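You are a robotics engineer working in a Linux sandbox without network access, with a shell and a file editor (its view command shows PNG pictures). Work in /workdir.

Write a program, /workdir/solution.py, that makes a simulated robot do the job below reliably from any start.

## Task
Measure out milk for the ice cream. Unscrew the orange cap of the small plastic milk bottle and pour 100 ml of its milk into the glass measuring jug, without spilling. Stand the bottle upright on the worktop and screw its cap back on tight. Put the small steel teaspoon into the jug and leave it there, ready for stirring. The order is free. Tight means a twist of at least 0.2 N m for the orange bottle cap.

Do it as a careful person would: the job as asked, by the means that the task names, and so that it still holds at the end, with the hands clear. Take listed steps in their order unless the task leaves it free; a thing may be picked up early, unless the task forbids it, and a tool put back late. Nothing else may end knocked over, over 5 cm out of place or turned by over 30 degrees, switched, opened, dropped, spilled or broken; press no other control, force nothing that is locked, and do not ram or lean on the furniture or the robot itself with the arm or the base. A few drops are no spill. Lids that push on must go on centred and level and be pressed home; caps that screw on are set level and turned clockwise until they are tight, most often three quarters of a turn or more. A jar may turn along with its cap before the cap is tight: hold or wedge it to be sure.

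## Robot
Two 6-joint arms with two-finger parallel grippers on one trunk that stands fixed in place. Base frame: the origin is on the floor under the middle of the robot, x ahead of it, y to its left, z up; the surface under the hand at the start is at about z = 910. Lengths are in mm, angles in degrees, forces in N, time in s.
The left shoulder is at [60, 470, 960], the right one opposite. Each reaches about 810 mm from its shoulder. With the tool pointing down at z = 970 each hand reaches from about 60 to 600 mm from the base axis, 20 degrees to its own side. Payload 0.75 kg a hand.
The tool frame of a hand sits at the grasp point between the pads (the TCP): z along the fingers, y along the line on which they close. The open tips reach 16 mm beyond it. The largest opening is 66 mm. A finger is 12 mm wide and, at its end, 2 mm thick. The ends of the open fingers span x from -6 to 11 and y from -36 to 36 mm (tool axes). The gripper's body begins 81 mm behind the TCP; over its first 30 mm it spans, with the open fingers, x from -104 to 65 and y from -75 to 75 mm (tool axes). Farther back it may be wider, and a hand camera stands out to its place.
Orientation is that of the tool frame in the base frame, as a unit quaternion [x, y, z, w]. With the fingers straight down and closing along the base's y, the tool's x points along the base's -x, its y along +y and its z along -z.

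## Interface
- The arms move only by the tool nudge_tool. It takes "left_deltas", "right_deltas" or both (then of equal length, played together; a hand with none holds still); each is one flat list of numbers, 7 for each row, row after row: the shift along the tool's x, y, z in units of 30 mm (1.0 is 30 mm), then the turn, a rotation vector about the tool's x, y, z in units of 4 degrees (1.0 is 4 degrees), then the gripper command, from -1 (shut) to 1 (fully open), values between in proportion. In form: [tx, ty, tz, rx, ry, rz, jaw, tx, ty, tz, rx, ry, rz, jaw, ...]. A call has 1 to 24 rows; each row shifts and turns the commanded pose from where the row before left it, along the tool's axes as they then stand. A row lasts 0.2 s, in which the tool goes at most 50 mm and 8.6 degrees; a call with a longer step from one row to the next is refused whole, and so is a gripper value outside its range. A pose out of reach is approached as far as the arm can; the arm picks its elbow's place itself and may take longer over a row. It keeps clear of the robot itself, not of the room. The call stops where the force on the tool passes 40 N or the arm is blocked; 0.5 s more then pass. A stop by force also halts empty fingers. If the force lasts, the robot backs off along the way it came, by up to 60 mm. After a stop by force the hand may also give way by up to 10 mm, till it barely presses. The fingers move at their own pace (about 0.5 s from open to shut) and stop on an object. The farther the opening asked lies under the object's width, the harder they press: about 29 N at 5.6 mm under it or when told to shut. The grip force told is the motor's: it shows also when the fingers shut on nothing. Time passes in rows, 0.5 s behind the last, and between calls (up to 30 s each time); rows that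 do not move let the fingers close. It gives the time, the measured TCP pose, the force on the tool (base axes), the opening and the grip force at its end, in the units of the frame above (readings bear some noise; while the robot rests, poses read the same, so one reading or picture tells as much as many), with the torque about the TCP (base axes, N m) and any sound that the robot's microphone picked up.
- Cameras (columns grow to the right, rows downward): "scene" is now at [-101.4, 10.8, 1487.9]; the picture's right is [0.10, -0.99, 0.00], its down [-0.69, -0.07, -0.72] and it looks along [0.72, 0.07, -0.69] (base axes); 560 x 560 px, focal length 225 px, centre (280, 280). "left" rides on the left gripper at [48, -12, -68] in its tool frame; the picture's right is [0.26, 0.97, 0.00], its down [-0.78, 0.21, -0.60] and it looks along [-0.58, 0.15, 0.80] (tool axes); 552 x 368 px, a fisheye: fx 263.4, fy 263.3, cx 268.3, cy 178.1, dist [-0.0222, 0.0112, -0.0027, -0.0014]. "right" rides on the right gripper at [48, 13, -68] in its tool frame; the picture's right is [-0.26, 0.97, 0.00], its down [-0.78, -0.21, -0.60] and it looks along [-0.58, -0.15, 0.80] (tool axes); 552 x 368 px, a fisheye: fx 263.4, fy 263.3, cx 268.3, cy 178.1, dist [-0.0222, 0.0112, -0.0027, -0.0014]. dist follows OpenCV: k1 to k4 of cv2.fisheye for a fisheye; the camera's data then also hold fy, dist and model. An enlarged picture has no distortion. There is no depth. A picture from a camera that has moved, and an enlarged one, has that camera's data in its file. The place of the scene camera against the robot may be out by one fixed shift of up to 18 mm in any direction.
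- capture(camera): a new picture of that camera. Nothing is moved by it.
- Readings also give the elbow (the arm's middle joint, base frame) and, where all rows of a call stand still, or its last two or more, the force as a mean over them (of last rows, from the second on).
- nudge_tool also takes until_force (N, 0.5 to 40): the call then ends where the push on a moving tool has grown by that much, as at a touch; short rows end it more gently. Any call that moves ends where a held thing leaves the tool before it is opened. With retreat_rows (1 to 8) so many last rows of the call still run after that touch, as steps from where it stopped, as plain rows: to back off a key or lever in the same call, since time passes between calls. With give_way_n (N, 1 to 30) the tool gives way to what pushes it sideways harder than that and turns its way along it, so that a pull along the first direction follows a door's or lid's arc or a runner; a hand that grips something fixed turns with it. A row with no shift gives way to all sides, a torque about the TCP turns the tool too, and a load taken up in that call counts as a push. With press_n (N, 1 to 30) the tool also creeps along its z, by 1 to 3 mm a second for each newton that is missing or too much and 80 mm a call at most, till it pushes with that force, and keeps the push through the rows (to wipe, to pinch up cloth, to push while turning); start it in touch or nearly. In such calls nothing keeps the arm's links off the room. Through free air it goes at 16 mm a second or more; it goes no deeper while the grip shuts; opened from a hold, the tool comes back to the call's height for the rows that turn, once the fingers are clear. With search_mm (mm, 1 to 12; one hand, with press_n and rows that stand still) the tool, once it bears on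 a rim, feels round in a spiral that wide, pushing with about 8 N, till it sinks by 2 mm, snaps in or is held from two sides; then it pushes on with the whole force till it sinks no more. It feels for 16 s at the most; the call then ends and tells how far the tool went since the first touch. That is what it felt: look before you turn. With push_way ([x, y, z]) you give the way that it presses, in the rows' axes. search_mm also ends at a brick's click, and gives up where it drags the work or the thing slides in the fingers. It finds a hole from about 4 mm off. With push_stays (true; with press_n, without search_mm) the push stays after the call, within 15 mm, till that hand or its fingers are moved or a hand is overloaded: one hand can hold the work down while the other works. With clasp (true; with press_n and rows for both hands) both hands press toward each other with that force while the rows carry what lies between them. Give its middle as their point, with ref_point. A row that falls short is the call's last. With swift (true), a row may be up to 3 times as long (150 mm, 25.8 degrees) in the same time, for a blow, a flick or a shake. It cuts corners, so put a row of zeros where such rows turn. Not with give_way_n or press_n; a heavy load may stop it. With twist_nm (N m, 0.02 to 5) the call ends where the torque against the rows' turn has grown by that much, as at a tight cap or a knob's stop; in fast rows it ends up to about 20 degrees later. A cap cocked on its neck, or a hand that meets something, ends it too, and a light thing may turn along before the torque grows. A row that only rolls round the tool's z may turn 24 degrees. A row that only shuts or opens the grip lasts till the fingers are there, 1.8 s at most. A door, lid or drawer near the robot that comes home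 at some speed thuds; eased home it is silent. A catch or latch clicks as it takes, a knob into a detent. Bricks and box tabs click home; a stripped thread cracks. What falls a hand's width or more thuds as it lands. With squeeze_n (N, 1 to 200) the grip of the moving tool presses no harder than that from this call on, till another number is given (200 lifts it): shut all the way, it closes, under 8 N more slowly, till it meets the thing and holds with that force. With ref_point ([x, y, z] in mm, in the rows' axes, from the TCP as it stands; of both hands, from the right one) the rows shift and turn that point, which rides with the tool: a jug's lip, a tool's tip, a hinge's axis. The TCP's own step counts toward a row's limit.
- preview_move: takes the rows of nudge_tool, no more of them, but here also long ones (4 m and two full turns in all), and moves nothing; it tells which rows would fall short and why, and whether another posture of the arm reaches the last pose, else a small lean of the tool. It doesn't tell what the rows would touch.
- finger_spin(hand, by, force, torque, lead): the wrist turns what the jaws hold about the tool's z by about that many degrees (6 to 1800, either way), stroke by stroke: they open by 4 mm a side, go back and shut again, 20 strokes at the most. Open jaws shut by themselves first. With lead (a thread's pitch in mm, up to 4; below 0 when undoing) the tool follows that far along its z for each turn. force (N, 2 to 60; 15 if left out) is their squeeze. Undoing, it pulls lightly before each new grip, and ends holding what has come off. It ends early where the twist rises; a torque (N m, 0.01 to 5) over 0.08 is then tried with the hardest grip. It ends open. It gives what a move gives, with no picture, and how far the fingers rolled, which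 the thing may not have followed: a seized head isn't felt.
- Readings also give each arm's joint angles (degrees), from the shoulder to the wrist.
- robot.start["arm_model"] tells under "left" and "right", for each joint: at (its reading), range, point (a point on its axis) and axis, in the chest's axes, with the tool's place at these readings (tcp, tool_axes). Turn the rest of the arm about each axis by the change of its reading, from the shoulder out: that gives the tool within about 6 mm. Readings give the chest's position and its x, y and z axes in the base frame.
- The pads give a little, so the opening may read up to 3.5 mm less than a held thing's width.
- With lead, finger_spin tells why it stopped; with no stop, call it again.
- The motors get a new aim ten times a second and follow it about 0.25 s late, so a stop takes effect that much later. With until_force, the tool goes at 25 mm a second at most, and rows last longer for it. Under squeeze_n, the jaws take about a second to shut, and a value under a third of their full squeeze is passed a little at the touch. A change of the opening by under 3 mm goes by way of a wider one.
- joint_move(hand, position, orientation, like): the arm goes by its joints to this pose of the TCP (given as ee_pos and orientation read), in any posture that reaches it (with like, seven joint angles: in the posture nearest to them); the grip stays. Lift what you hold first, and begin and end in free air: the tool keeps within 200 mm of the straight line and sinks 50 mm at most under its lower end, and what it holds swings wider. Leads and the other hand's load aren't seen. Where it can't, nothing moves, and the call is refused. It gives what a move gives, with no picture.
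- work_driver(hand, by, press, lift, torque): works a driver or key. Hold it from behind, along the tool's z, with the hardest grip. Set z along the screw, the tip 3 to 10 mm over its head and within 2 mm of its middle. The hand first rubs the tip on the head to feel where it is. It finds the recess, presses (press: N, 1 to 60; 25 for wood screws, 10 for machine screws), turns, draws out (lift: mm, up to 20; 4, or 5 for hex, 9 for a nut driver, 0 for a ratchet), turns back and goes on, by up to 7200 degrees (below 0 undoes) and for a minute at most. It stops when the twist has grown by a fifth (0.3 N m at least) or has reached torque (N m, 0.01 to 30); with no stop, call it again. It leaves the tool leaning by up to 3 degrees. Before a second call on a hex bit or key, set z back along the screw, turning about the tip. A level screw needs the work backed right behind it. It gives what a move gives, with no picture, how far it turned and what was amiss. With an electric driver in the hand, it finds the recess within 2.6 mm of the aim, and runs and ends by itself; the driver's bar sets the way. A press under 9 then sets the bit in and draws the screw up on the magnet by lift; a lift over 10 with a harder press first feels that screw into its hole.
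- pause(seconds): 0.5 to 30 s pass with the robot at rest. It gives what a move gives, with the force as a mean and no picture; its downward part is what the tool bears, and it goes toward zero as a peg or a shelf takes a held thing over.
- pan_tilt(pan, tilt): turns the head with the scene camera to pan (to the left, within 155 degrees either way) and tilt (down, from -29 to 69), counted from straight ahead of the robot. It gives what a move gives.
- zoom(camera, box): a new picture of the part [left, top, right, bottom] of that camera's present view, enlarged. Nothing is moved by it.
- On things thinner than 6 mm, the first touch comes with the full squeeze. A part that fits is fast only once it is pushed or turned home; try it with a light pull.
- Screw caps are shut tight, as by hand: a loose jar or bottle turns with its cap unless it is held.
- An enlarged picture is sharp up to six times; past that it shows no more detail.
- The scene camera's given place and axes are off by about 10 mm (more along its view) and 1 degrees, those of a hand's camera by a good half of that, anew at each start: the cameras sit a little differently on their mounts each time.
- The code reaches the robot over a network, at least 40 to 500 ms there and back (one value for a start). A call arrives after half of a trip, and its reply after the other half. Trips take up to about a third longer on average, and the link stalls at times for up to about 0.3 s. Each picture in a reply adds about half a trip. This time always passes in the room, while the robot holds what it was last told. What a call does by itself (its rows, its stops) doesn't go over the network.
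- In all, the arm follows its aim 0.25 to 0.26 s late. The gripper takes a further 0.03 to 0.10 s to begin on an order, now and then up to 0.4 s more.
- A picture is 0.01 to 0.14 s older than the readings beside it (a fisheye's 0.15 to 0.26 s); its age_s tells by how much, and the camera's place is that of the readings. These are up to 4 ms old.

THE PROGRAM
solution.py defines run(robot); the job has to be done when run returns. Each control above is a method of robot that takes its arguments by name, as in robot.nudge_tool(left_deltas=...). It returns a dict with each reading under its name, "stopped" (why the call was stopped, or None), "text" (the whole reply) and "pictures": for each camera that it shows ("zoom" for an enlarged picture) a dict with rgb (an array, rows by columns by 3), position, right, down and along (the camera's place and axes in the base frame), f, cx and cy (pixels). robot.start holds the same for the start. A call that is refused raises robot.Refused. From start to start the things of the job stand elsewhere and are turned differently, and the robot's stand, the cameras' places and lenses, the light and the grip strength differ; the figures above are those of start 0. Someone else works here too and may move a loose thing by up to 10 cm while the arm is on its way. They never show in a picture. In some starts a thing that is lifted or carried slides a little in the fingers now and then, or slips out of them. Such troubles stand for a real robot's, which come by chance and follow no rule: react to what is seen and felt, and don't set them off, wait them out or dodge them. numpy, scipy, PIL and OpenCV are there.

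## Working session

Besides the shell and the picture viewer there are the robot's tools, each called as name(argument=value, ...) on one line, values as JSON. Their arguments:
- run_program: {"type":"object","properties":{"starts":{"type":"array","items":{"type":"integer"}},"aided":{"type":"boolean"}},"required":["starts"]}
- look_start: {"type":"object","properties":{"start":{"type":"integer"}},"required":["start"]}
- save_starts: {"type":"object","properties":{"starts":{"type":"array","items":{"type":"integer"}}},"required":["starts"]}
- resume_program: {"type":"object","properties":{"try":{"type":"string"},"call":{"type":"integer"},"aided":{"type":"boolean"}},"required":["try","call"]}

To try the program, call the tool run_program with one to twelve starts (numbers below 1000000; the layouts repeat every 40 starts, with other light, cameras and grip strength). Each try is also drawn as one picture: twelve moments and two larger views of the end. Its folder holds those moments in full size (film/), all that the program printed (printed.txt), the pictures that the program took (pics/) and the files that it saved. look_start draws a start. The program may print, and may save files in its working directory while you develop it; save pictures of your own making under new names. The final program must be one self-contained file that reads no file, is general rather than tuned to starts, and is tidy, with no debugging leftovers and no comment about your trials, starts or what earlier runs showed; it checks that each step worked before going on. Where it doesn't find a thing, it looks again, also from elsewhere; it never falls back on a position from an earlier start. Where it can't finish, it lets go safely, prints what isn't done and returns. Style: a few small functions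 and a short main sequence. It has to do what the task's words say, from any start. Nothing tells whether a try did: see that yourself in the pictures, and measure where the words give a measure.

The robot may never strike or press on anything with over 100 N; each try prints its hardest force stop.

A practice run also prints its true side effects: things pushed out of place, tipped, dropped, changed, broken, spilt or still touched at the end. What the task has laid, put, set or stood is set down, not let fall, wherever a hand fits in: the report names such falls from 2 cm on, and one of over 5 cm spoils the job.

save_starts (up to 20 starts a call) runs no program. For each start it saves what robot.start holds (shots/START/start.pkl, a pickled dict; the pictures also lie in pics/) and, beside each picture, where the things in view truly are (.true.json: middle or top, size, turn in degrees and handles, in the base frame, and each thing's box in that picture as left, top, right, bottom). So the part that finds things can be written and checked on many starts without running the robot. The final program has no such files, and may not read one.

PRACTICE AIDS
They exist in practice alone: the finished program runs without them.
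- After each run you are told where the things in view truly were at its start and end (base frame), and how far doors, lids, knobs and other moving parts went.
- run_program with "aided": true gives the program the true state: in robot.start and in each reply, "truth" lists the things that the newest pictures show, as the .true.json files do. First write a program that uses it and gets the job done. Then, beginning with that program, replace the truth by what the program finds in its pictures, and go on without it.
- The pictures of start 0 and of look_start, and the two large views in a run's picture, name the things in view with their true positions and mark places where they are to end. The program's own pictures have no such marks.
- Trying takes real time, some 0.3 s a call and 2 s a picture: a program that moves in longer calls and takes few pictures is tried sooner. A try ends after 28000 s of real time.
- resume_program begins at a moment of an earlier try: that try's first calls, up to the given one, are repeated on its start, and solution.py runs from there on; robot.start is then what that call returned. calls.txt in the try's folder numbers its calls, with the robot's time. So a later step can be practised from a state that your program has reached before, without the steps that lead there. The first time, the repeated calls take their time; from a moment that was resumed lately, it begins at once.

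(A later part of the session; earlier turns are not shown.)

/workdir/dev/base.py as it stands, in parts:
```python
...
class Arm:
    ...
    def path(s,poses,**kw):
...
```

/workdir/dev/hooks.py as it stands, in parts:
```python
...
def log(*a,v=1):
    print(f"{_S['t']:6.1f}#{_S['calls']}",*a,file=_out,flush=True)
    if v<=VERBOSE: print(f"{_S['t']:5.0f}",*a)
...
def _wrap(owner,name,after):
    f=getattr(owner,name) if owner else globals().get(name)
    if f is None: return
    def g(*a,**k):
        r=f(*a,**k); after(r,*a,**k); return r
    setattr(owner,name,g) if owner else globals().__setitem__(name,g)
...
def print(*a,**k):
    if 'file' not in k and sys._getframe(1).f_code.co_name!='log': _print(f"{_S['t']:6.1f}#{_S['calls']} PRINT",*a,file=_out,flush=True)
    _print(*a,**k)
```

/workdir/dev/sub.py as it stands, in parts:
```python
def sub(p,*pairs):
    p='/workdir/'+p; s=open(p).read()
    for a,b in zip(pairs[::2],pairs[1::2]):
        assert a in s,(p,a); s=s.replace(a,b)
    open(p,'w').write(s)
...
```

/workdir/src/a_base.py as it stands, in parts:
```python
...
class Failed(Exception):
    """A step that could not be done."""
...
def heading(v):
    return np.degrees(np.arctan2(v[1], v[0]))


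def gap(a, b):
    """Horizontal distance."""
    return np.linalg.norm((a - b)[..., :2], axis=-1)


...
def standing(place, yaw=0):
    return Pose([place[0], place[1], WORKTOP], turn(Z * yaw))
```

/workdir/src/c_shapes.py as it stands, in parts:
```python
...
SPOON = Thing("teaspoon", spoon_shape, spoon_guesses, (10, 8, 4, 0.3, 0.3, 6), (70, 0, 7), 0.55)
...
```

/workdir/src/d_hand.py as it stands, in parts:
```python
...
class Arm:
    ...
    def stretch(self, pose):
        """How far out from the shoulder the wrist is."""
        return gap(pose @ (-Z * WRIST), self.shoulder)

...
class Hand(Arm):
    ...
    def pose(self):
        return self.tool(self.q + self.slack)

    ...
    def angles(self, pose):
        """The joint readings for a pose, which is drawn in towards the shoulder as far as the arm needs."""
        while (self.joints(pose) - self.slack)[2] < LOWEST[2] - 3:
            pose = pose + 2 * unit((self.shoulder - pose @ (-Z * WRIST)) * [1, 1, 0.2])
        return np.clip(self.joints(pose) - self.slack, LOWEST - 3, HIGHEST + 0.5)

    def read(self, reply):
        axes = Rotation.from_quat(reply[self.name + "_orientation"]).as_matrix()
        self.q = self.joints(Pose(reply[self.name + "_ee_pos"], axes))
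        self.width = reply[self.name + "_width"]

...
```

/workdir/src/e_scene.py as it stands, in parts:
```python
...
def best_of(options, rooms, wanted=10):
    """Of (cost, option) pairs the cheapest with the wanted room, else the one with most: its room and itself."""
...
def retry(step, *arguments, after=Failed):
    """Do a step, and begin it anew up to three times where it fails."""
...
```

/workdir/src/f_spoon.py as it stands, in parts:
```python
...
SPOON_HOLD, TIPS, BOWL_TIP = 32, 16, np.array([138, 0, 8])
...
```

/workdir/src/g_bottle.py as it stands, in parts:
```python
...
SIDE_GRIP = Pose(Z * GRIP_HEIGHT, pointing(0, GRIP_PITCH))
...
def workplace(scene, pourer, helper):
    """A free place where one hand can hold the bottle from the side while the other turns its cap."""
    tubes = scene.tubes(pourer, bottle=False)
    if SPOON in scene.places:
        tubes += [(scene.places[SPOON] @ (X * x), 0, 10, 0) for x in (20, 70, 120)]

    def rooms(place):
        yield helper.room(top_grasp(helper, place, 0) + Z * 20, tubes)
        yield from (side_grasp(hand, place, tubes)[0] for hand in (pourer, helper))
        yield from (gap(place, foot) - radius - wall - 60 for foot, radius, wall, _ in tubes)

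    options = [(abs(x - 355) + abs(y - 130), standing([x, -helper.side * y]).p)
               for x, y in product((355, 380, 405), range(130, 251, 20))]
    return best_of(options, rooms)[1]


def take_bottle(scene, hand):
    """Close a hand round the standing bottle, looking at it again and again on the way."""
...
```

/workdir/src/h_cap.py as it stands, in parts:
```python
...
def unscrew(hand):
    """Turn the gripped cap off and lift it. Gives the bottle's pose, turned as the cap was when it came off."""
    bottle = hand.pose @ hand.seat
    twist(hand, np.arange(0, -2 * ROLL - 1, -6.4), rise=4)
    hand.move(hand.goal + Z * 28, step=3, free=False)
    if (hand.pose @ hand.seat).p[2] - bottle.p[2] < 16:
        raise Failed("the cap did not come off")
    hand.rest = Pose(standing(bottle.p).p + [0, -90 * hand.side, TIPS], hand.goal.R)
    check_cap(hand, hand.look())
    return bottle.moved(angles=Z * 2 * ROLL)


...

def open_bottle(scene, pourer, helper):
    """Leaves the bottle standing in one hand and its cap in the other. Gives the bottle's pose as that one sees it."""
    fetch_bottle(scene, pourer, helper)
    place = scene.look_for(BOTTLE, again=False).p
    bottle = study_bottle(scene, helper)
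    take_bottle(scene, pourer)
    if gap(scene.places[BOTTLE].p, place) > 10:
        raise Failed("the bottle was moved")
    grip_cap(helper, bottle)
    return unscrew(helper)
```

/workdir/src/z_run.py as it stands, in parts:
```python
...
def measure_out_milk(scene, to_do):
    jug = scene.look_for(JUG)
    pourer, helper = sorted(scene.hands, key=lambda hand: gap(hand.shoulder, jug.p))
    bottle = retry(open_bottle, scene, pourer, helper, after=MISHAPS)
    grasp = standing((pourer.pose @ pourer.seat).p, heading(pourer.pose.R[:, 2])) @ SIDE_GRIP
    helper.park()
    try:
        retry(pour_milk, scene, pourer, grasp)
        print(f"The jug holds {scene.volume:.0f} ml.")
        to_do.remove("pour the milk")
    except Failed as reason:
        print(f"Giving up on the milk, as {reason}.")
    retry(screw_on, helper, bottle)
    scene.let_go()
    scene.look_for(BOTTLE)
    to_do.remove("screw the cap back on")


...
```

```bash
cd /workdir; cat dev/capstat.py | head -50; for s in 3012 160 179 9030 1003 11041 201; do echo == $s; grep -E "set_cap_on|forced|tight|PRINT|MARK" runs/065_start$s/log.txt | cut -c1-110 | tr '\n' ';' | sed 's/ \+/ /g' | cut -c1-2500; echo; done
```

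```text
import sys,glob,re,numpy as np
for d in sorted(sum((glob.glob(a) for a in sys.argv[1:]),[])):
    try: L=open(d+'/log.txt').read().split('\n')
    except: continue
    idx=[i for i,l in enumerate(L) if 'set_cap_on' in l]
    m2=[i for i,l in enumerate(L) if 'MARK m2' in l]
    last=m2[0] if m2 else 0
    for i in idx:
        seg=L[last:i]; last=i
        necks=[k for k,l in enumerate(seg) if 'neck cap-neck' in l]
        k=necks[-1]
        mv=lambda l:(np.array(re.search(r' p=\[(.*?)\]',l).group(1).split(),float),np.array(re.search(r'q=\[(.*?)\]',l).group(1).split(),int))
        before=[mv(l) for l in seg[:k] if ' p=[' in l][-1]; after=[mv(l) for l in seg[k:] if ' p=[' in l]
        hand=L[i].split()[1]; sh=np.array([60,470 if hand=='l' else -470])
        u=before[0][:2]-sh; r=np.linalg.norm(u); u/=r; v=np.array([-u[1],u[0]])*(1 if hand=='r' else -1)
        off=np.array(re.search(r'cap-neck \[(.*?)\]',seg[k]).group(1).split(),float)
        dd=after[0][0]-before[0]
        print(d[5:],hand,L[i].split()[3],'looks',len(necks),'r %.0f'%r,'q',before[1][1:3],'off(rad,tan) %.1f %.1f z %.1f'%(off[:2]@u,off[:2]@v,off[2]),'drift %.1f %.1f %.1f'%(dd[:2]@u,dd[:2]@v,dd[2]))
== 3012
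 149.2#106 MARK m1 106; 177.5#125 MARK m2 125; 177.5#125 PRINT The jug holds 0 ml.; 222.1#156 r set_cap_on True [ 7.1 10.7 3.8]; 223.2#157 forced fail 1 -158.0; 258.1#178 r set_cap_on True [7.4 9.4 3.4]; 264.5#180 forced fail 2 -66.0; 308.3#208 r set_cap_on False [ 5.3 10.6 14.6]; 320.1#217 r set_cap_on False [ 7.9 9.2 15. ]; 341.9#234 r set_cap_on False [ 6.2 12.1 14.6]; 363.5#251 r set_cap_on False [ 6.9 8.2 14.6]; 394.8#276 r set_cap_on False [ 7.2 12.5 14.7]; 411.3#289 r set_cap_on False [ 4.8 8.5 14.6]; 437.9#310 r set_cap_on False [ 7.5 9.5 14.8]; 470.3#336 r set_cap_on False [10.7 13. 14.2]; 502.8#362 r set_cap_on True [ 8.8 11.2 3.3]; 520.4#365 forced fail 3 113.0; 550.2#382 r set_cap_on True [ 5.3 11.5 5.2]; 551.6#383 forced fail 4 -151.0; 563.7#386 PRINT Trying again, as the cap did not go on.; 593.8#411 PRINT Trying again, as the bottle's neck was not seen.; 619.7#430 r set_cap_on True [4.8 8. 3.4]; 638.5#434 tight [-0.09, 0.26, 0.65]; 661.5#444 PRINT Not done: put the teaspoon into the jug.;

== 160
 151.6#106 MARK m1 106; 181.9#126 MARK m2 126; 181.9#126 PRINT The jug holds 0 ml.; 223.3#156 r set_cap_on False [ 1.8 -0.2 15.2]; 244.8#174 r set_cap_on True [1.1 2.5 3.6]; 245.9#175 forced fail 1 -155.0; 269.3#187 r set_cap_on False [ 1.8 3.1 14.6]; 275.9#192 r set_cap_on False [ 2.2 -0.9 14.8]; 282.6#197 r set_cap_on False [ 0.9 0.2 14.6]; 289.1#202 r set_cap_on False [ 0.8 -0. 14.6]; 300.1#211 r set_cap_on False [ 1.8 1.3 14.3]; 308.0#217 r set_cap_on True [0.6 0.2 3.6]; 314.3#219 forced fail 2 -64.0; 333.1#227 r set_cap_on False [ 1.3 -0. 14.6]; 344.4#236 r set_cap_on False [-0.4 0.8 14.4]; 360.0#249 r set_cap_on False [ 1.4 -0.9 14.5]; 371.1#258 r set_cap_on False [ 1.9 -0.3 14.5]; 371.1#258 PRINT Trying again, as the cap did not go on.; 394.5#277 r set_cap_on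 True [3.8 1.5 3.7]; 412.0#280 forced fail 3 111.0; 431.4#288 r set_cap_on False [ 4.2 3.7 14.5]; 439.8#294 r set_cap_on True [3. 2. 3.8]; 441.3#295 forced fail 4 -148.0; 466.8#308 r set_cap_on True [2.2 1.5 4. ]; 485.8#312 tight [-0.17, 0.0, 0.25]; 508.7#322 PRINT Not done: put the teaspoon into the jug.;

== 179
 141.7#102 MARK m1 102; 170.6#122 MARK m2 122; 170.6#122 PRINT The jug holds 0 ml.; 190.3#133 r set_cap_on True [1. 1.1 3.4]; 191.3#134 forced fail 1 -160.0; 210.3#143 r set_cap_on True [0.6 0.9 3.5]; 216.6#145 forced fail 2 -68.0; 239.9#158 r set_cap_on True [-1.1 -1.2 3.7]; 257.2#161 forced fail 3 108.0; 279.8#173 r set_cap_on False [-1.5 2.6 15.4]; 295.6#187 r set_cap_on True [-5.1 0.1 3.9]; 297.1#188 forced fail 4 -151.0; 321.1#201 r set_cap_on True [-3.6 0.6 4.1]; 339.8#205 tight [-0.01, 0.03, 0.27]; 361.6#215 PRINT Not done: put the teaspoon into the jug.;

== 9030
 138.7#97 MARK m1 97; 165.9#117 MARK m2 117; 165.9#117 PRINT The jug holds 0 ml.; 187.7#131 l set_cap_on True [ 1.3 -2.2 3.9]; 188.8#132 forced fail 1 155.0; 213.4#145 l set_cap_on True [-0.2 -3.1 4.4]; 219.8#147 forced fail 2 64.0; 244.7#160 l set_cap_on True [ 0. -3.1 5.1]; 262.4#163 forced fail 3 -111.0; 286.8#175 l set_cap_on False [ 1.6 -5.7 15.8]; 300.0#185 l set_cap_on True [-0.6 -2.6 4.2]; 301.5#186 forced fail 4 147.0; 330.2#202 l set_cap_on False [ 1.4 -5.8 15.6]; 343.6#212 l set_cap_on True [-0.7 -2.9 4.3]; 362.8#216 tight [0.07, -0.02, 0.02]; 388.1#227 PRINT Not done: put the teaspoon into the jug.;

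== 1003
 140.0#107 MARK m1 107; 167.6#126 MARK m2 126; 167.6#126 PRINT The jug holds 0 ml.; 198.6#149 r set_cap_on True [-0.6 0.1 3.3]; 199.7#150 forced fail 1 -156.0; 226.3#167 r set_cap_on True [-0.9 0.3 3.3]; 232.6#169 forced fail 2 -64.0; 270.1#197 r set_cap_on False [ 0.2 0.3 14.6]; 284.9#211 r set_cap_on True [-2.3 -0. 3.2]; 302.1#214 forced fail 3 112.0; 332.6#234 r set_cap_on False [-4.5 3.1 15.2]; 342.7#243 r set_cap_on False [-2.2 0.8 14.7]; 354.2#253 r set_cap_on True [-3.2 1.4 3.5]; 355.6#254 forced fail 4 -150.0; 378.9#267 r set_cap_on True [-3.8 1.4 3.2]; 398.2#271 tight [-0.21, 0.23, 0.34]; 419.9#281 PRINT Not done: put the teaspoon into the jug.;

== 11041
 146.7#105 MARK m1 105; 177.5#124 MARK m2 124; 177.5#124 PRINT The jug holds 0 ml.; 195.3#134 l set_cap_on True [ 0.9 -2.5 4.1]; 196.4#135 forced fail 1 158.0; 220.9#148 l set_cap_on True [ 2.2 -2.8 4.2]; 227.3#150 forced fail 2 66.0; 251.8#163 l set_cap_on True [ 1.4 -1.4 4.2]; 269.8#166 forced fail 3 -110.0; 294.6#179 l set_cap_on True [ 0.6 -6.8 4.1]; 296.1#180 forced fail 4 150.0; 330.1#201 l set_cap_on True [-1. -6.3 4.1]; 349.0#205 tight [0.47, 0.35, 0.52]; 375.9#217 PRINT Not done: put the teaspoon into the jug.;

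== 201
 142.3#109 MARK m1 109; 170.2#128 MARK m2 128; 170.2#128 PRINT The jug holds 0 ml.; 186.9#138 l set_cap_on True [-0.2 -1.5 3.7]; 187.9#139 forced fail 1 158.0; 211.4#152 l set_cap_on True [-0.8 -1.1 3.5]; 217.6#154 forced fail 2 66.0; 240.8#167 l set_cap_on True [-0.3 0.3 4.9]; 258.0#170 forced fail 3 -109.0; 281.6#183 l set_cap_on True [ 1.3 -3.8 3.5]; 283.2#184 forced fail 4 149.0; 322.2#212 l set_cap_on False [ 2.9 -3.7 15.4]; 332.6#221 l set_cap_on False [ 1.7 -6.6 15.4]; 352.7#239 l set_cap_on True [-0.6 -3.7 3.5]; 371.5#243 tight [0.22, 0.34, 0.36]; 396.7#254 PRINT Not done: put the teaspoon into the jug.;
```

```bash
cd /workdir; for s in 9030 160 179 1003 3012; do echo == $s; n=$(grep -n " tight" runs/065_start$s/log.txt | cut -d: -f1); sed -n "$((n-7)),$((n+3))p" runs/065_start$s/log.txt | cut -c1-210; done; echo; for d in runs/056_* runs/060_*; do n=$(grep -n " tight" $d/log.txt | cut -d: -f1); echo $d $(sed -n "$((n-1)),$((n))p" $d/log.txt | cut -c1-130 | sed 's/stopped in row.*e//'); done
```

```text
== 9030
 338.3#210 l neck cap-neck [ 1.1  1.  27.3] true [ 1.  3. 27.]
 342.3#211 l p=[ 354.   118.9 1102.3] dp=[-3.8  1.3  7.7] dR=[-1.2 -0.1 -0.1] q=[ 50  22  52   4 107 159] F=[17.9, -20.1, 12.3] M=[0.21, 0.16, 0.01] w=38.5
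 343.6#212 l p=[ 352.8  119.3 1099.2] dp=[-5.   1.6 12.5] dR=[-2.  -0.6 -0.1] q=[ 50  20  55   4 105 159] F=[12.0, -13.5, 11.8] M=[0.38, 0.18, -0.04] w=38.5
 343.6#212 l set_cap_on True [-0.7 -2.9  4.3]
 361.3#215 STOPPED stopped in row 23 (left hand): the torque grew by the amount asked; the commanded pose is now the measured one
 361.3#215 l p=[ 354.   118.8 1096.4] dp=[0. 0. 0.] dR=[0. 0. 0.] q=[  50   21   55    5  105 -114] F=[-3.1, 4.4, -4.4] M=[-0.07, -0.44, -0.36] w=38.5
 361.3#215 twist stopped in row 23 (left hand): -114.0 [-0.07, -0.44, -0.36]
 362.8#216 tight [0.07, -0.02, 0.02]
 364.3#217 l grip 1 65.8
 367.3#218 l p=[ 351.9  122.6 1137. ] dp=[-1.1  2.4  4.7] dR=[-0.5 -0.3  2.1] q=[  50   23   42    5  114 -112] F=[-11.3, 13.4, -11.7] M=[-0.08, -0.18, 0.01] w=65.8
 368.2#219 l p=[ 347.8  127.9 1152. ] dp=[-0.1  1.1  1.1] dR=[-0.3 -0.2  2.1] q=[  50   24   38    5  118 -112] F=[-15.8, 19.5, -17.9] M=[-0.21, -0.23, 0.08] w=65.8
== 160
 461.7#306 r neck cap-neck [ 0.4  1.1 27.2] true [ 1.  0. 26.]
 465.4#307 r p=[ 396.8 -137.8 1096.4] dp=[-0.1 -1.6  5.7] dR=[ 0.9 -0.2  0.4] q=[  45   26   46    2  110 -160] F=[18.1, 19.2, 13.8] M=[-0.48, 0.17, 0.02] w=38.6
 466.8#308 r p=[ 395.6 -138.8 1096.6] dp=[-1.3 -2.6 13.9] dR=[ 1.7 -1.2  0.4] q=[  45   24   49    2  107 -160] F=[14.7, 16.8, 18.6] M=[-0.58, 0.24, -0.05] w=38.6
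 466.8#308 r set_cap_on True [2.2 1.5 4. ]
 484.3#311 STOPPED stopped in row 23 (right hand): the torque grew by the amount asked; the commanded pose is now the measured on
 484.3#311 r p=[ 394.7 -136.5 1092.9] dp=[0. 0. 0.] dR=[0. 0. 0.] q=[ 45  24  50   2 107 113] F=[5.2, 7.5, 7.1] M=[-0.28, 0.21, -0.31] w=38.8
 484.3#311 twist stopped in row 23 (right hand) 113.0 [-0.28, 0.21, -0.31]
 485.8#312 tight [-0.17, 0.0, 0.25]
 488.1#313 r grip 1 65.7
 490.8#314 r p=[ 389.9 -141.8 1138.5] dp=[-2.  -2.2 10.3] dR=[ 0.8 -0.8  1.5] q=[ 45  26  37   2 116 111] F=[-4.5, -2.7, -9.5] M=[0.17, -0.34, -0.14] w=65.7
 491.6#315 r p=[ 382.5 -149.7 1152.5] dp=[0.9 0.1 6.7] dR=[ 1.3 -1.2  1.5] q=[ 45  24  38   2 117 111] F=[11.3, 11.0, 5.5] M=[0.23, -0.26, 0.05] w=65.7
== 179
 316.3#199 r neck cap-neck [ 0.5 -0.4 24.5] true [ 2. -1. 24.]
 319.9#200 r p=[ 367.8 -134.4 1100.8] dp=[ 0.2 -2.6  6.9] dR=[ 0.9 -0.1 -1.4] q=[  47   21   53    0  106 -163] F=[15.2, 17.6, 9.4] M=[-0.29, 0.32, -0.04] w=38.4
 321.1#201 r p=[ 366.9 -134.8 1096.7] dp=[-0.6 -3.1 10.9] dR=[ 1.4 -0.3 -1.4] q=[  47   20   56    0  104 -163] F=[14.9, 16.7, 13.3] M=[-0.5, 0.44, -0.02] w=38.4
 321.1#201 r set_cap_on True [-3.6  0.6  4.1]
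 338.4#204 STOPPED stopped in row 23 (right hand): the torque grew by the amount asked; the commanded pose is now the measured on
 338.4#204 r p=[ 365.4 -133.2 1093.3] dp=[0. 0. 0.] dR=[0. 0. 0.] q=[ 48  20  57  -1 103 109] F=[5.8, 7.7, 8.3] M=[-0.22, 0.28, -0.23] w=38.4
 338.4#204 twist stopped in row 23 (right hand) 109.0 [-0.22, 0.28, -0.23]
 339.8#205 tight [-0.01, 0.03, 0.27]
 341.2#206 r grip 1 65.2
 343.9#207 r p=[ 363.7 -135.3 1135.9] dp=[-1.6 -1.5  6.5] dR=[ 0.5 -0.5  1.1] q=[ 48  23  44  -1 113 109] F=[-14.7, -15.3, -14.5] M=[0.39, -0.22, -0.01] w=65.2
 344.7#208 r p=[ 361.8 -137.5 1147.9] dp=[-0.8 -0.5 -0.8] dR=[ 0.  -0.2  1.2] q=[ 48  24  38  -1 117 109] F=[-14.8, -15.1, -15.5] M=[0.27, -0.21, -0.02] w=65.2
== 1003
 374.5#265 r neck cap-neck [-0.6  0.7 25.3] true [-1.  1. 25.]
 377.8#266 r p=[ 344.3 -123.3 1097.6] dp=[-1.  -0.8  4.6] dR=[0.9 0.1 1.4] q=[  50   19   57   -2  104 -162] F=[14.2, 17.3, 9.8] M=[-0.19, 0.29, 0.06] w=38.6
 378.9#267 r p=[ 344.3 -124.2 1095.7] dp=[-1.  -1.7 10.7] dR=[ 1.3 -0.9  1.3] q=[  51   18   59   -2  102 -162] F=[13.1, 15.6, 13.7] M=[-0.54, 0.34, -0.09] w=38.6
 378.9#267 r set_cap_on True [-3.8  1.4  3.2]
 396.6#270 STOPPED stopped in row 23 (right hand): the torque grew by the amount asked; the commanded pose is now the measured on
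 396.6#270 r p=[ 343.6 -125.3 1093.2] dp=[0. 0. 0.] dR=[0. 0. 0.] q=[ 50  18  60  -2 102 110] F=[5.9, 8.3, 8.0] M=[-0.26, 0.23, -0.09] w=38.6
 396.6#270 twist stopped in row 23 (right hand) 110.0 [-0.26, 0.23, -0.09]
 398.2#271 tight [-0.21, 0.23, 0.34]
 399.6#272 r grip 1 65.8
 402.4#273 r p=[ 344.1 -127.6 1134. ] dp=[-0.  -1.4  4.8] dR=[ 0.6 -0.5  0.7] q=[ 50  20  48  -2 110 110] F=[-13.0, -15.1, -13.7] M=[0.16, -0.29, -0.03] w=65.8
 403.2#274 r p=[ 344.7 -127.3 1148.7] dp=[ 0.5 -0.7 -0.5] dR=[ 0.1 -0.1  0.7] q=[ 50  24  40  -2 116 110] F=[-13.7, -15.9, -13.9] M=[0.23, -0.06, 0.07] w=65.8
== 3012
 615.5#428 r neck cap-neck [ 0.5  0.7 15.2] true [ 1. -2. 15.]
 618.4#429 r p=[ 378.9 -109.6 1102.7] dp=[-1.  -0.9 -1.7] dR=[-0.6  0.4  0.7] q=[  49   28   43   -2  108 -162] F=[19.2, 22.7, 14.6] M=[-0.27, 0.32, -0.01] w=38.6
 619.7#430 r p=[ 377.2 -109.4 1099.1] dp=[-2.7 -0.8  2.6] dR=[0.1 0.4 0.8] q=[  49   26   46   -1  106 -162] F=[17.4, 21.1, 15.1] M=[-0.23, 0.48, -0.04] w=38.5
 619.7#430 r set_cap_on True [4.8 8.  3.4]
 637.0#433 STOPPED stopped in row 23 (right hand): the torque grew by the amount asked; the commanded pose is now the measured on
 637.0#433 r p=[ 378.  -110.  1095.9] dp=[0. 0. 0.] dR=[0. 0. 0.] q=[ 49  26  47  -3 105 110] F=[4.4, 4.2, 5.7] M=[-0.22, 0.24, 0.11] w=38.5
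 637.0#433 twist stopped in row 23 (right hand) 110.0 [-0.22, 0.24, 0.11]
 638.5#434 tight [-0.09, 0.26, 0.65]
 640.8#435 r grip 1 65.7
 643.6#436 r p=[ 370.3 -118.3 1132. ] dp=[-0.7 -1.3  1.5] dR=[ 0.1 -0.3 -0.3] q=[ 49  27  39  -3 112 110] F=[2.6, 3.3, -3.2] M=[-0.04, -0.03, -0.02] w=65.7
 644.4#437 r p=[ 360.7 -129.  1149.5] dp=[-0.4 -1.   1.5] dR=[ 0.1 -0.2 -0.3] q=[ 49  25  38  -3 115 110] F=[1.5, 0.4, -6.7] M=[0.25, -0.26, -0.03] w=65.7

runs/056_start181 441.6#256 twist stopped in row 23 (right hand) 112.0 [-0.1 0.2 -0.1] 443.0#257 tight [-0.2 0.3 0.5]
runs/056_start184 436.1#238 twist stopped in row 22 (right hand) 110.0 [-0.1 0.2 0. ] 437.5#239 tight [0.1 0. 0.5]
runs/056_start186 520.7#287 twist ft hand): -110.0 [0.2 0.3 0. ] 522.1#288 tight [0.5 0.4 0.5]
runs/056_start187 411.2#229 twist ft hand): -113.0 [ 0.3 0.3 -0.5] 412.7#230 tight [ 0.3 0.3 -0. ]
runs/056_start188 409.4#244 twist ft hand): -111.0 [ 0. 0. -0.1] 410.8#245 tight [0.3 0.3 0.5]
runs/056_start189 499.1#281 twist stopped in row 23 (right hand) 114.0 [-0.3 0.3 -0. ] 500.5#282 tight [-0.1 0.2 0.4]
runs/056_start191 487.9#268 twist stopped in row 21 (right hand) 108.0 [-0.3 0.3 -0.2] 489.5#269 tight [-0.3 0.3 0.4]
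runs/056_start193 461.7#234 twist stopped in row 23 (right hand) 111.0 [-0.2 0.3 0. ] 463.3#235 tight [0.1 0. 0.5]
runs/056_start194 416.2#241 twist ft hand): -110.0 [ 0.2 0.3 -0.1] 417.6#242 tight [0.3 0.1 0.5]
runs/056_start196 466.2#251 twist stopped in row 22 (right hand) 111.0 [-0.2 0.2 0.1] 467.7#252 tight [ 0.3 -0.5 0.5]
runs/056_start197 442.2#236 twist stopped in row 23 (right hand) 111.0 [-0.2 0.4 -0.2] 443.7#237 tight [-0.3 0.2 0.2]
runs/056_start198 387.4#228 twist stopped in row 24 (right hand) 115.0 [-0.3 0.4 -0.3] 388.7#229 tight [-0.3 0.4 0.2]
runs/060_start3012 450.8#255 twist stopped in row 21 (right hand) 105.0 [0.01, 0.24, -0.17] 452.3#256 tight [-0.13, 0.12, 0.32]
```

```bash
cd /workdir; python3 dev/capstat.py 'runs/056_*' 'runs/06[0-5]_*' 2>/dev/null | awk '{k=$1; n[k]++; if($3=="True")t[k]++; r[k]=$7; q[k]=$9$10$11} END{for(k in n) print r[k], k, t[k]+0"/"n[k], q[k]}' | sort -n
```

```text
424 065_start201 5/7 [1560]off(rad,tan)
430 065_start11041 5/5 [1658]off(rad,tan)
436 056_start193 1/1 [1758]off(rad,tan)
440 056_start186 1/1 [1955]off(rad,tan)
442 056_start181 1/1 [1953]off(rad,tan)
443 062_start201 0/18 [2247]off(rad,tan)
443 064_start11041 9/17 [2053]off(rad,tan)
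446 062_start11041 4/18 [2052]off(rad,tan)
448 064_start1003 9/16 [2052]off(rad,tan)
449 065_start1003 5/8 [2150]off(rad,tan)
450 056_start187 1/1 [2250]off(rad,tan)
450 062_start1003 3/18 [2248]off(rad,tan)
451 056_start197 1/1 [2249]off(rad,tan)
451 064_start5021 8/17 [2151]off(rad,tan)
452 056_start189 1/1 [2249]off(rad,tan)
452 056_start191 1/1 [2250]off(rad,tan)
452 056_start198 1/1 [2250]off(rad,tan)
452 064_start201 9/10 [2250]off(rad,tan)
453 062_start5021 2/18 [2345]off(rad,tan)
454 056_start194 1/1 [2349]off(rad,tan)
455 065_start179 5/6 [2348]off(rad,tan)
457 062_start10034 3/18 [2642]off(rad,tan)
457 062_start9030 1/18 [2346]off(rad,tan)
457 064_start10034 12/17 [2447]off(rad,tan)
458 056_start184 1/1 [2447]off(rad,tan)
458 064_start8027 11/18 [2446]off(rad,tan)
458 065_start9030 5/7 [2444]off(rad,tan)
460 062_start4015 2/18 [2643]off(rad,tan)
461 064_start179 10/18 [2544]off(rad,tan)
462 064_start4015 12/17 [2544]off(rad,tan)
463 062_start179 3/18 [2449]off(rad,tan)
464 064_start9030 8/17 [2544]off(rad,tan)
465 056_start196 1/1 [2643]off(rad,tan)
471 056_start188 1/1 [2837]off(rad,tan)
472 064_start160 8/14 [2840]off(rad,tan)
474 062_start160 3/15 [3037]off(rad,tan)
474 065_start160 5/16 [2837]off(rad,tan)
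476 060_start3012 1/1 [3036]off(rad,tan)
477 064_start3012 6/17 [2938]off(rad,tan)
481 065_start3012 5/13 [2939]off(rad,tan)
483 062_start3012 3/18 [2840]off(rad,tan)
```

```bash
cd /workdir; cat > dev/reach.py <<'E'
import sys,glob,re,numpy as np
def st(q): 
    a=np.radians(q[1]+11.31); return 305.9*np.sin(a)+300*np.cos(np.radians(q[1]+q[2]-90))
for d in sorted(sum((glob.glob(a) for a in sys.argv[1:]),[])):
    try: L=open(d+'/log.txt').read().split('\n')
    except: continue
    m2=[i for i,l in enumerate(L) if 'MARK m2' in l]; sc=[i for i,l in enumerate(L) if 'set_cap_on' in l]
    if not m2 or not sc: continue
    mv=lambda l:(l.split()[1],np.array(re.search(r' p=\[(.*?)\]',l).group(1).split(),float),np.array(re.search(r'q=\[(.*?)\]',l).group(1).split(),int))
    p=[mv(l) for l in L[:m2[0]] if ' p=[' in l][-1]; h=[mv(l) for l in L[:sc[0]] if ' p=[' in l][-1]
    print(d[5:].ljust(16),p[0],p[1],p[2],'pourer %.0f'%st(p[2]),h[1],h[2][:3],'helper %.0f'%st(h[2]),'sum %.0f'%(st(p[2])+st(h[2])))
E
python3 dev/reach.py 'runs/05[3-6]_*' 'runs/06[0-5]_*' | sed 's/  */ /g'
```

```text
055_start160 l [ 388.2 -132.5 977.8] [ 70 40 76 -114 33 126] pourer 508 [ 397.8 -133.7 1094.9] [46 26 47] helper 472 sum 981
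055_start162 l [ 337.1 -117.4 978.1] [ 74 33 88 -116 32 129] pourer 471 [ 330.9 -105.7 1095.2] [54 21 55] helper 455 sum 925
055_start163 l [ 366.3 -118.4 977.4] [ 71 36 83 -114 32 126] pourer 487 [ 354.5 -111.7 1097.3] [51 23 52] helper 462 sum 949
055_start166 l [ 345.4 -158.6 980. ] [ 74 41 76 -119 34 124] pourer 509 [ 353.6 -154.8 1096. ] [48 13 66] helper 420 sum 930
055_start170 l [ 368. -132.1 975.1] [ 71 38 79 -112 33 126] pourer 499 [ 378.1 -142.1 1104.7] [46 22 51] helper 455 sum 954
055_start172 l [ 378.6 -136.3 977.9] [ 71 41 78 -124 39 135] pourer 504 [ 360.3 -134.8 1096.2] [48 19 58] helper 447 sum 951
055_start174 l [ 385.2 -119.4 976.8] [ 70 38 80 -112 33 125] pourer 497 [ 365.8 -123.8 1099. ] [49 23 51] helper 461 sum 958
055_start176 l [ 363.6 -129.8 976.3] [ 72 37 80 -112 33 125] pourer 496 [ 344.8 -131.4 1097.5] [50 18 59] helper 442 sum 938
055_start177 l [ 371.8 -131.7 976.2] [ 71 39 79 -114 33 123] pourer 500 [ 364.9 -115.1 1096.7] [50 24 50] helper 465 sum 965
055_start178 l [ 369.9 -121.5 976.9] [ 71 37 82 -112 34 128] pourer 491 [ 350.4 -136.5 1096.3] [49 17 61] helper 439 sum 929
055_start179 l [ 384.3 -139.2 977.5] [ 70 40 75 -110 32 118] pourer 511 [ 372.3 -136.1 1111.5] [47 22 51] helper 455 sum 966
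056_start181 l [ 354. -142.1 978. ] [ 73 39 78 -114 34 121] pourer 503 [ 345.7 -134. 1096.4] [50 17 60] helper 437 sum 940
056_start184 l [ 368.1 -140.6 977.4] [ 72 40 76 -115 34 122] pourer 508 [ 361.1 -125.3 1095.3] [49 21 54] helper 453 sum 962
056_start186 r [330.9 161.1 977.8] [ 75 41 75 -119 34 122] pourer 512 [ 349. 139.6 1099.5] [50 17 61] helper 439 sum 950
056_start187 r [365.1 122.8 978.9] [ 71 36 82 -115 34 127] pourer 490 [ 353.5 129.5 1097.5] [50 20 56] helper 450 sum 940
056_start188 r [387. 108.4 978.8] [ 69 36 83 -114 34 128] pourer 487 [ 368.3 112.1 1108. ] [50 25 45] helper 463 sum 950
056_start189 l [ 363. -146.1 975.8] [ 72 40 75 -112 29 124] pourer 511 [ 377.9 -149.9 1098.9] [46 20 56] helper 450 sum 961
056_start191 l [ 342. -142.1 975.6] [ 74 38 79 -113 30 123] pourer 499 [ 362.6 -136.2 1097.3] [48 19 57] helper 445 sum 945
056_start193 l [ 340.7 -149.3 977.1] [ 74 39 78 -118 34 123] pourer 503 [ 332.9 -132.3 1094.2] [51 15 64] helper 430 sum 933
056_start194 r [365.9 125.4 978.8] [ 72 36 83 -119 36 126] pourer 487 [ 350.1 122.1 1096.7] [51 20 56] helper 450 sum 937
056_start196 l [ 390. -114.4 978.1] [ 69 37 81 -111 34 124] pourer 493 [ 364.2 -118.8 1098.5] [49 23 51] helper 461 sum 954
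056_start197 l [ 369.5 -128.7 980. ] [ 71 38 81 -119 33 131] pourer 494 [ 371.7 -144.5 1097.4] [46 20 55] helper 449 sum 943
056_start198 l [ 370.3 -128.5 975.5] [ 71 38 80 -112 31 123] pourer 497 [ 362.5 -135. 1097. ] [48 20 56] helper 450 sum 947
060_start3012 l [ 393.7 -115.1 977.7] [ 68 37 81 -115 33 127] pourer 493 [ 375.9 -118.8 1097.3] [48 26 46] helper 471 sum 964
062_start1003 l [ 359.1 -128.6 975.8] [ 72 37 82 -114 31 126] pourer 491 [ 346.1 -123.8 1096.4] [51 19 58] helper 447 sum 938
062_start10034 r [370.4 124.1 975.6] [ 71 37 82 -115 35 122] pourer 491 [ 353.4 124.7 1097.3] [50 20 55] helper 449 sum 940
062_start11041 r [386.4 168. 977. ] [ 71 46 65 -104 29 111] pourer 538 [ 390.6 169.2 1107.2] [42 19 56] helper 444 sum 982
062_start160 l [ 392.2 -132.9 976.5] [ 69 41 74 -112 32 124] pourer 514 [ 398.1 -139.6 1095.8] [45 25 48] helper 468 sum 982
062_start179 l [ 386.1 -135. 978.2] [ 70 40 75 -111 33 119] pourer 511 [ 373.3 -133.4 1106.3] [47 22 52] helper 456 sum 967
062_start201 r [371.8 141. 976.8] [ 72 39 77 -112 30 120] pourer 505 [ 368.8 153.3 1112.1] [47 18 57] helper 440 sum 945
062_start3012 l [ 398.7 -103.5 977.3] [ 68 36 84 -123 35 137] pourer 485 [ 381.7 -111.4 1097.7] [48 25 48] helper 468 sum 953
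062_start4015 r [367.3 99.5 977.1] [ 71 33 89 -118 35 131] pourer 468 [ 358.2 123.7 1109.5] [50 22 51] helper 455 sum 923
062_start5021 l [ 361.3 -124.9 977.1] [ 72 37 83 -119 35 126] pourer 488 [ 348.2 -120.9 1096.8] [51 20 55] helper 449 sum 937
062_start9030 r [355.1 100. 978.1] [ 72 32 89 -116 33 135] pourer 467 [ 353.1 122.1 1109.1] [50 21 52] helper 450 sum 917
064_start1003 l [ 356.5 -131.3 977.6] [ 73 37 81 -113 32 125] pourer 493 [ 343.7 -123.8 1098.4] [51 18 59] helper 442 sum 935
064_start10034 r [370.1 124.6 976.3] [ 71 37 82 -115 35 123] pourer 491 [ 353.1 124. 1097.5] [50 21 55] helper 455 sum 945
064_start11041 r [375.7 163.1 979. ] [ 72 44 68 -108 30 116] pourer 530 [ 379.5 166.8 1098.1] [44 18 60] helper 443 sum 973
064_start160 l [ 391.4 -128.7 977.3] [ 69 40 76 -114 33 126] pourer 508 [ 399.1 -134.6 1094.5] [45 26 46] helper 471 sum 979
064_start179 l [ 382.9 -136.3 978.3] [ 70 40 75 -109 32 117] pourer 511 [ 373.1 -133.7 1096.4] [47 22 53] helper 458 sum 968
064_start201 r [365.2 141.3 976.9] [ 72 39 77 -112 32 122] pourer 505 [ 368.5 143.5 1097.4] [47 19 57] helper 445 sum 951
064_start3012 l [ 395.3 -104.6 978.2] [ 68 36 84 -122 35 135] pourer 485 [ 376.5 -111.9 1108.3] [49 26 44] helper 467 sum 952
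064_start4015 r [368.6 99.4 976.7] [ 71 33 89 -118 35 131] pourer 468 [ 361. 121.3 1099.7] [50 22 52] helper 456 sum 924
064_start5021 l [ 364.9 -127.5 976.6] [ 72 37 81 -116 34 124] pourer 493 [ 350.4 -125.5 1095.9] [50 19 57] helper 445 sum 939
064_start8027 r [367.6 117.8 977.5] [ 71 36 83 -116 35 129] pourer 487 [ 355.2 121.2 1096.6] [50 22 53] helper 458 sum 945
064_start9030 r [357.3 100.4 976.5] [ 72 32 89 -117 34 137] pourer 467 [ 355.1 115.7 1108.9] [51 23 49] helper 458 sum 925
065_start1003 l [ 362.3 -128.9 976.3] [ 72 37 81 -115 32 127] pourer 493 [ 347.6 -122.9 1095.8] [51 20 57] helper 451 sum 945
065_start11041 r [383.9 190.6 975.5] [ 71 51 56 -95 28 101] pourer 558 [ 387.5 190.3 1099. ] [41 15 64] helper 430 sum 988
065_start160 l [ 390.8 -132.5 975.4] [ 70 41 74 -111 33 123] pourer 514 [ 395.6 -138.3 1108.2] [45 26 44] helper 467 sum 981
065_start179 l [ 381.1 -135.2 978.2] [ 71 40 76 -111 32 120] pourer 508 [ 368.7 -132.6 1096.4] [48 21 55] helper 455 sum 963
065_start201 r [356.2 167.9 977. ] [ 73 43 70 -107 31 116] pourer 525 [ 358.9 169.5 1098.2] [46 14 66] helper 426 sum 951
065_start3012 l [ 399.2 -101.1 977.9] [ 68 36 84 -120 35 133] pourer 485 [ 378.9 -109.2 1098.9] [49 26 47] helper 472 sum 957
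065_start9030 r [357.8 97.4 978.7] [ 72 32 89 -115 34 135] pourer 467 [ 354.8 116.6 1097.6] [51 22 52] helper 456 sum 923
```

```bash
cd /workdir; cat dev/sub.py; python3 - <<'E'
import sys; sys.path.insert(0,'dev')
from sub import sub
sub('src/g_bottle.py','''    if SPOON in scene.places:
        tubes += [(scene.places[SPOON] @ (X * x), 0, 10, 0) for x in (20, 70, 120)]
''','',
'''    return best_of(options, rooms)[1]


def take_bottle''','''    place = best_of(options, rooms)[1]
    if SPOON in scene.places and gap(scene.places[SPOON] @ SPOON.middle, place) < 140:
        raise Failed("the teaspoon lies where the bottle has to stand")
    return place


def take_bottle''')
sub('src/h_cap.py','[0, -90 * hand.side, TIPS]','[0, -150 * hand.side, TIPS]')
sub('src/z_run.py','''    grasp = standing((pourer.pose @ pourer.seat).p, heading(pourer.pose.R[:, 2])) @ SIDE_GRIP
''','''    shift = even_out(pourer, helper)
    grasp = standing((pourer.pose @ pourer.seat).p + shift, heading(pourer.pose.R[:, 2])) @ SIDE_GRIP
''','retry(screw_on, helper, bottle)','retry(screw_on, helper, bottle + shift)')
sub('src/h_cap.py','''def open_bottle(''','''def even_out(pourer, helper):
    """A shift for the bottle's place that leaves both arms some reach, as a stretched one sets the cap badly."""
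    excess = helper.stretch(helper.pose) - pourer.stretch(pourer.pose) + 75
    return -helper.side * Y * np.clip(excess / 2, 0, 30)


def open_bottle(''')
E
cat > dev/x3.py <<'E'
_tw=twist; _N=[0]
def twist(h,angles,**k):
    if 'twist_nm' in k:
        _N[0]+=1; n=_N[0]
        if n<=3:
            _tw(h,angles[:(2,25,4)[n-1]],**dict(k,rise=-3*(2,25,4)[n-1]/80)); log('forced fail',n,h.q[5].round(),v=1); return None
    return _tw(h,angles,**k)
_wrap(None,'even_out',lambda r,p,h:log('shift',r,round(p.stretch(p.pose)),round(h.stretch(h.pose)),v=0))
CAPV=1
E
dev/b.sh 0 dev/x3.py
```

```text
def sub(p,*pairs):
    p='/workdir/'+p; s=open(p).read()
    for a,b in zip(pairs[::2],pairs[1::2]):
        assert a in s,(p,a); s=s.replace(a,b)
    open(p,'w').write(s)
def cut(p,a,b,new):
    p='/workdir/'+p; s=open(p).read(); i=s.index(a); j=s.index(b,i) if b else len(s)
    open(p,'w').write(s[:i]+new+s[j:])
```

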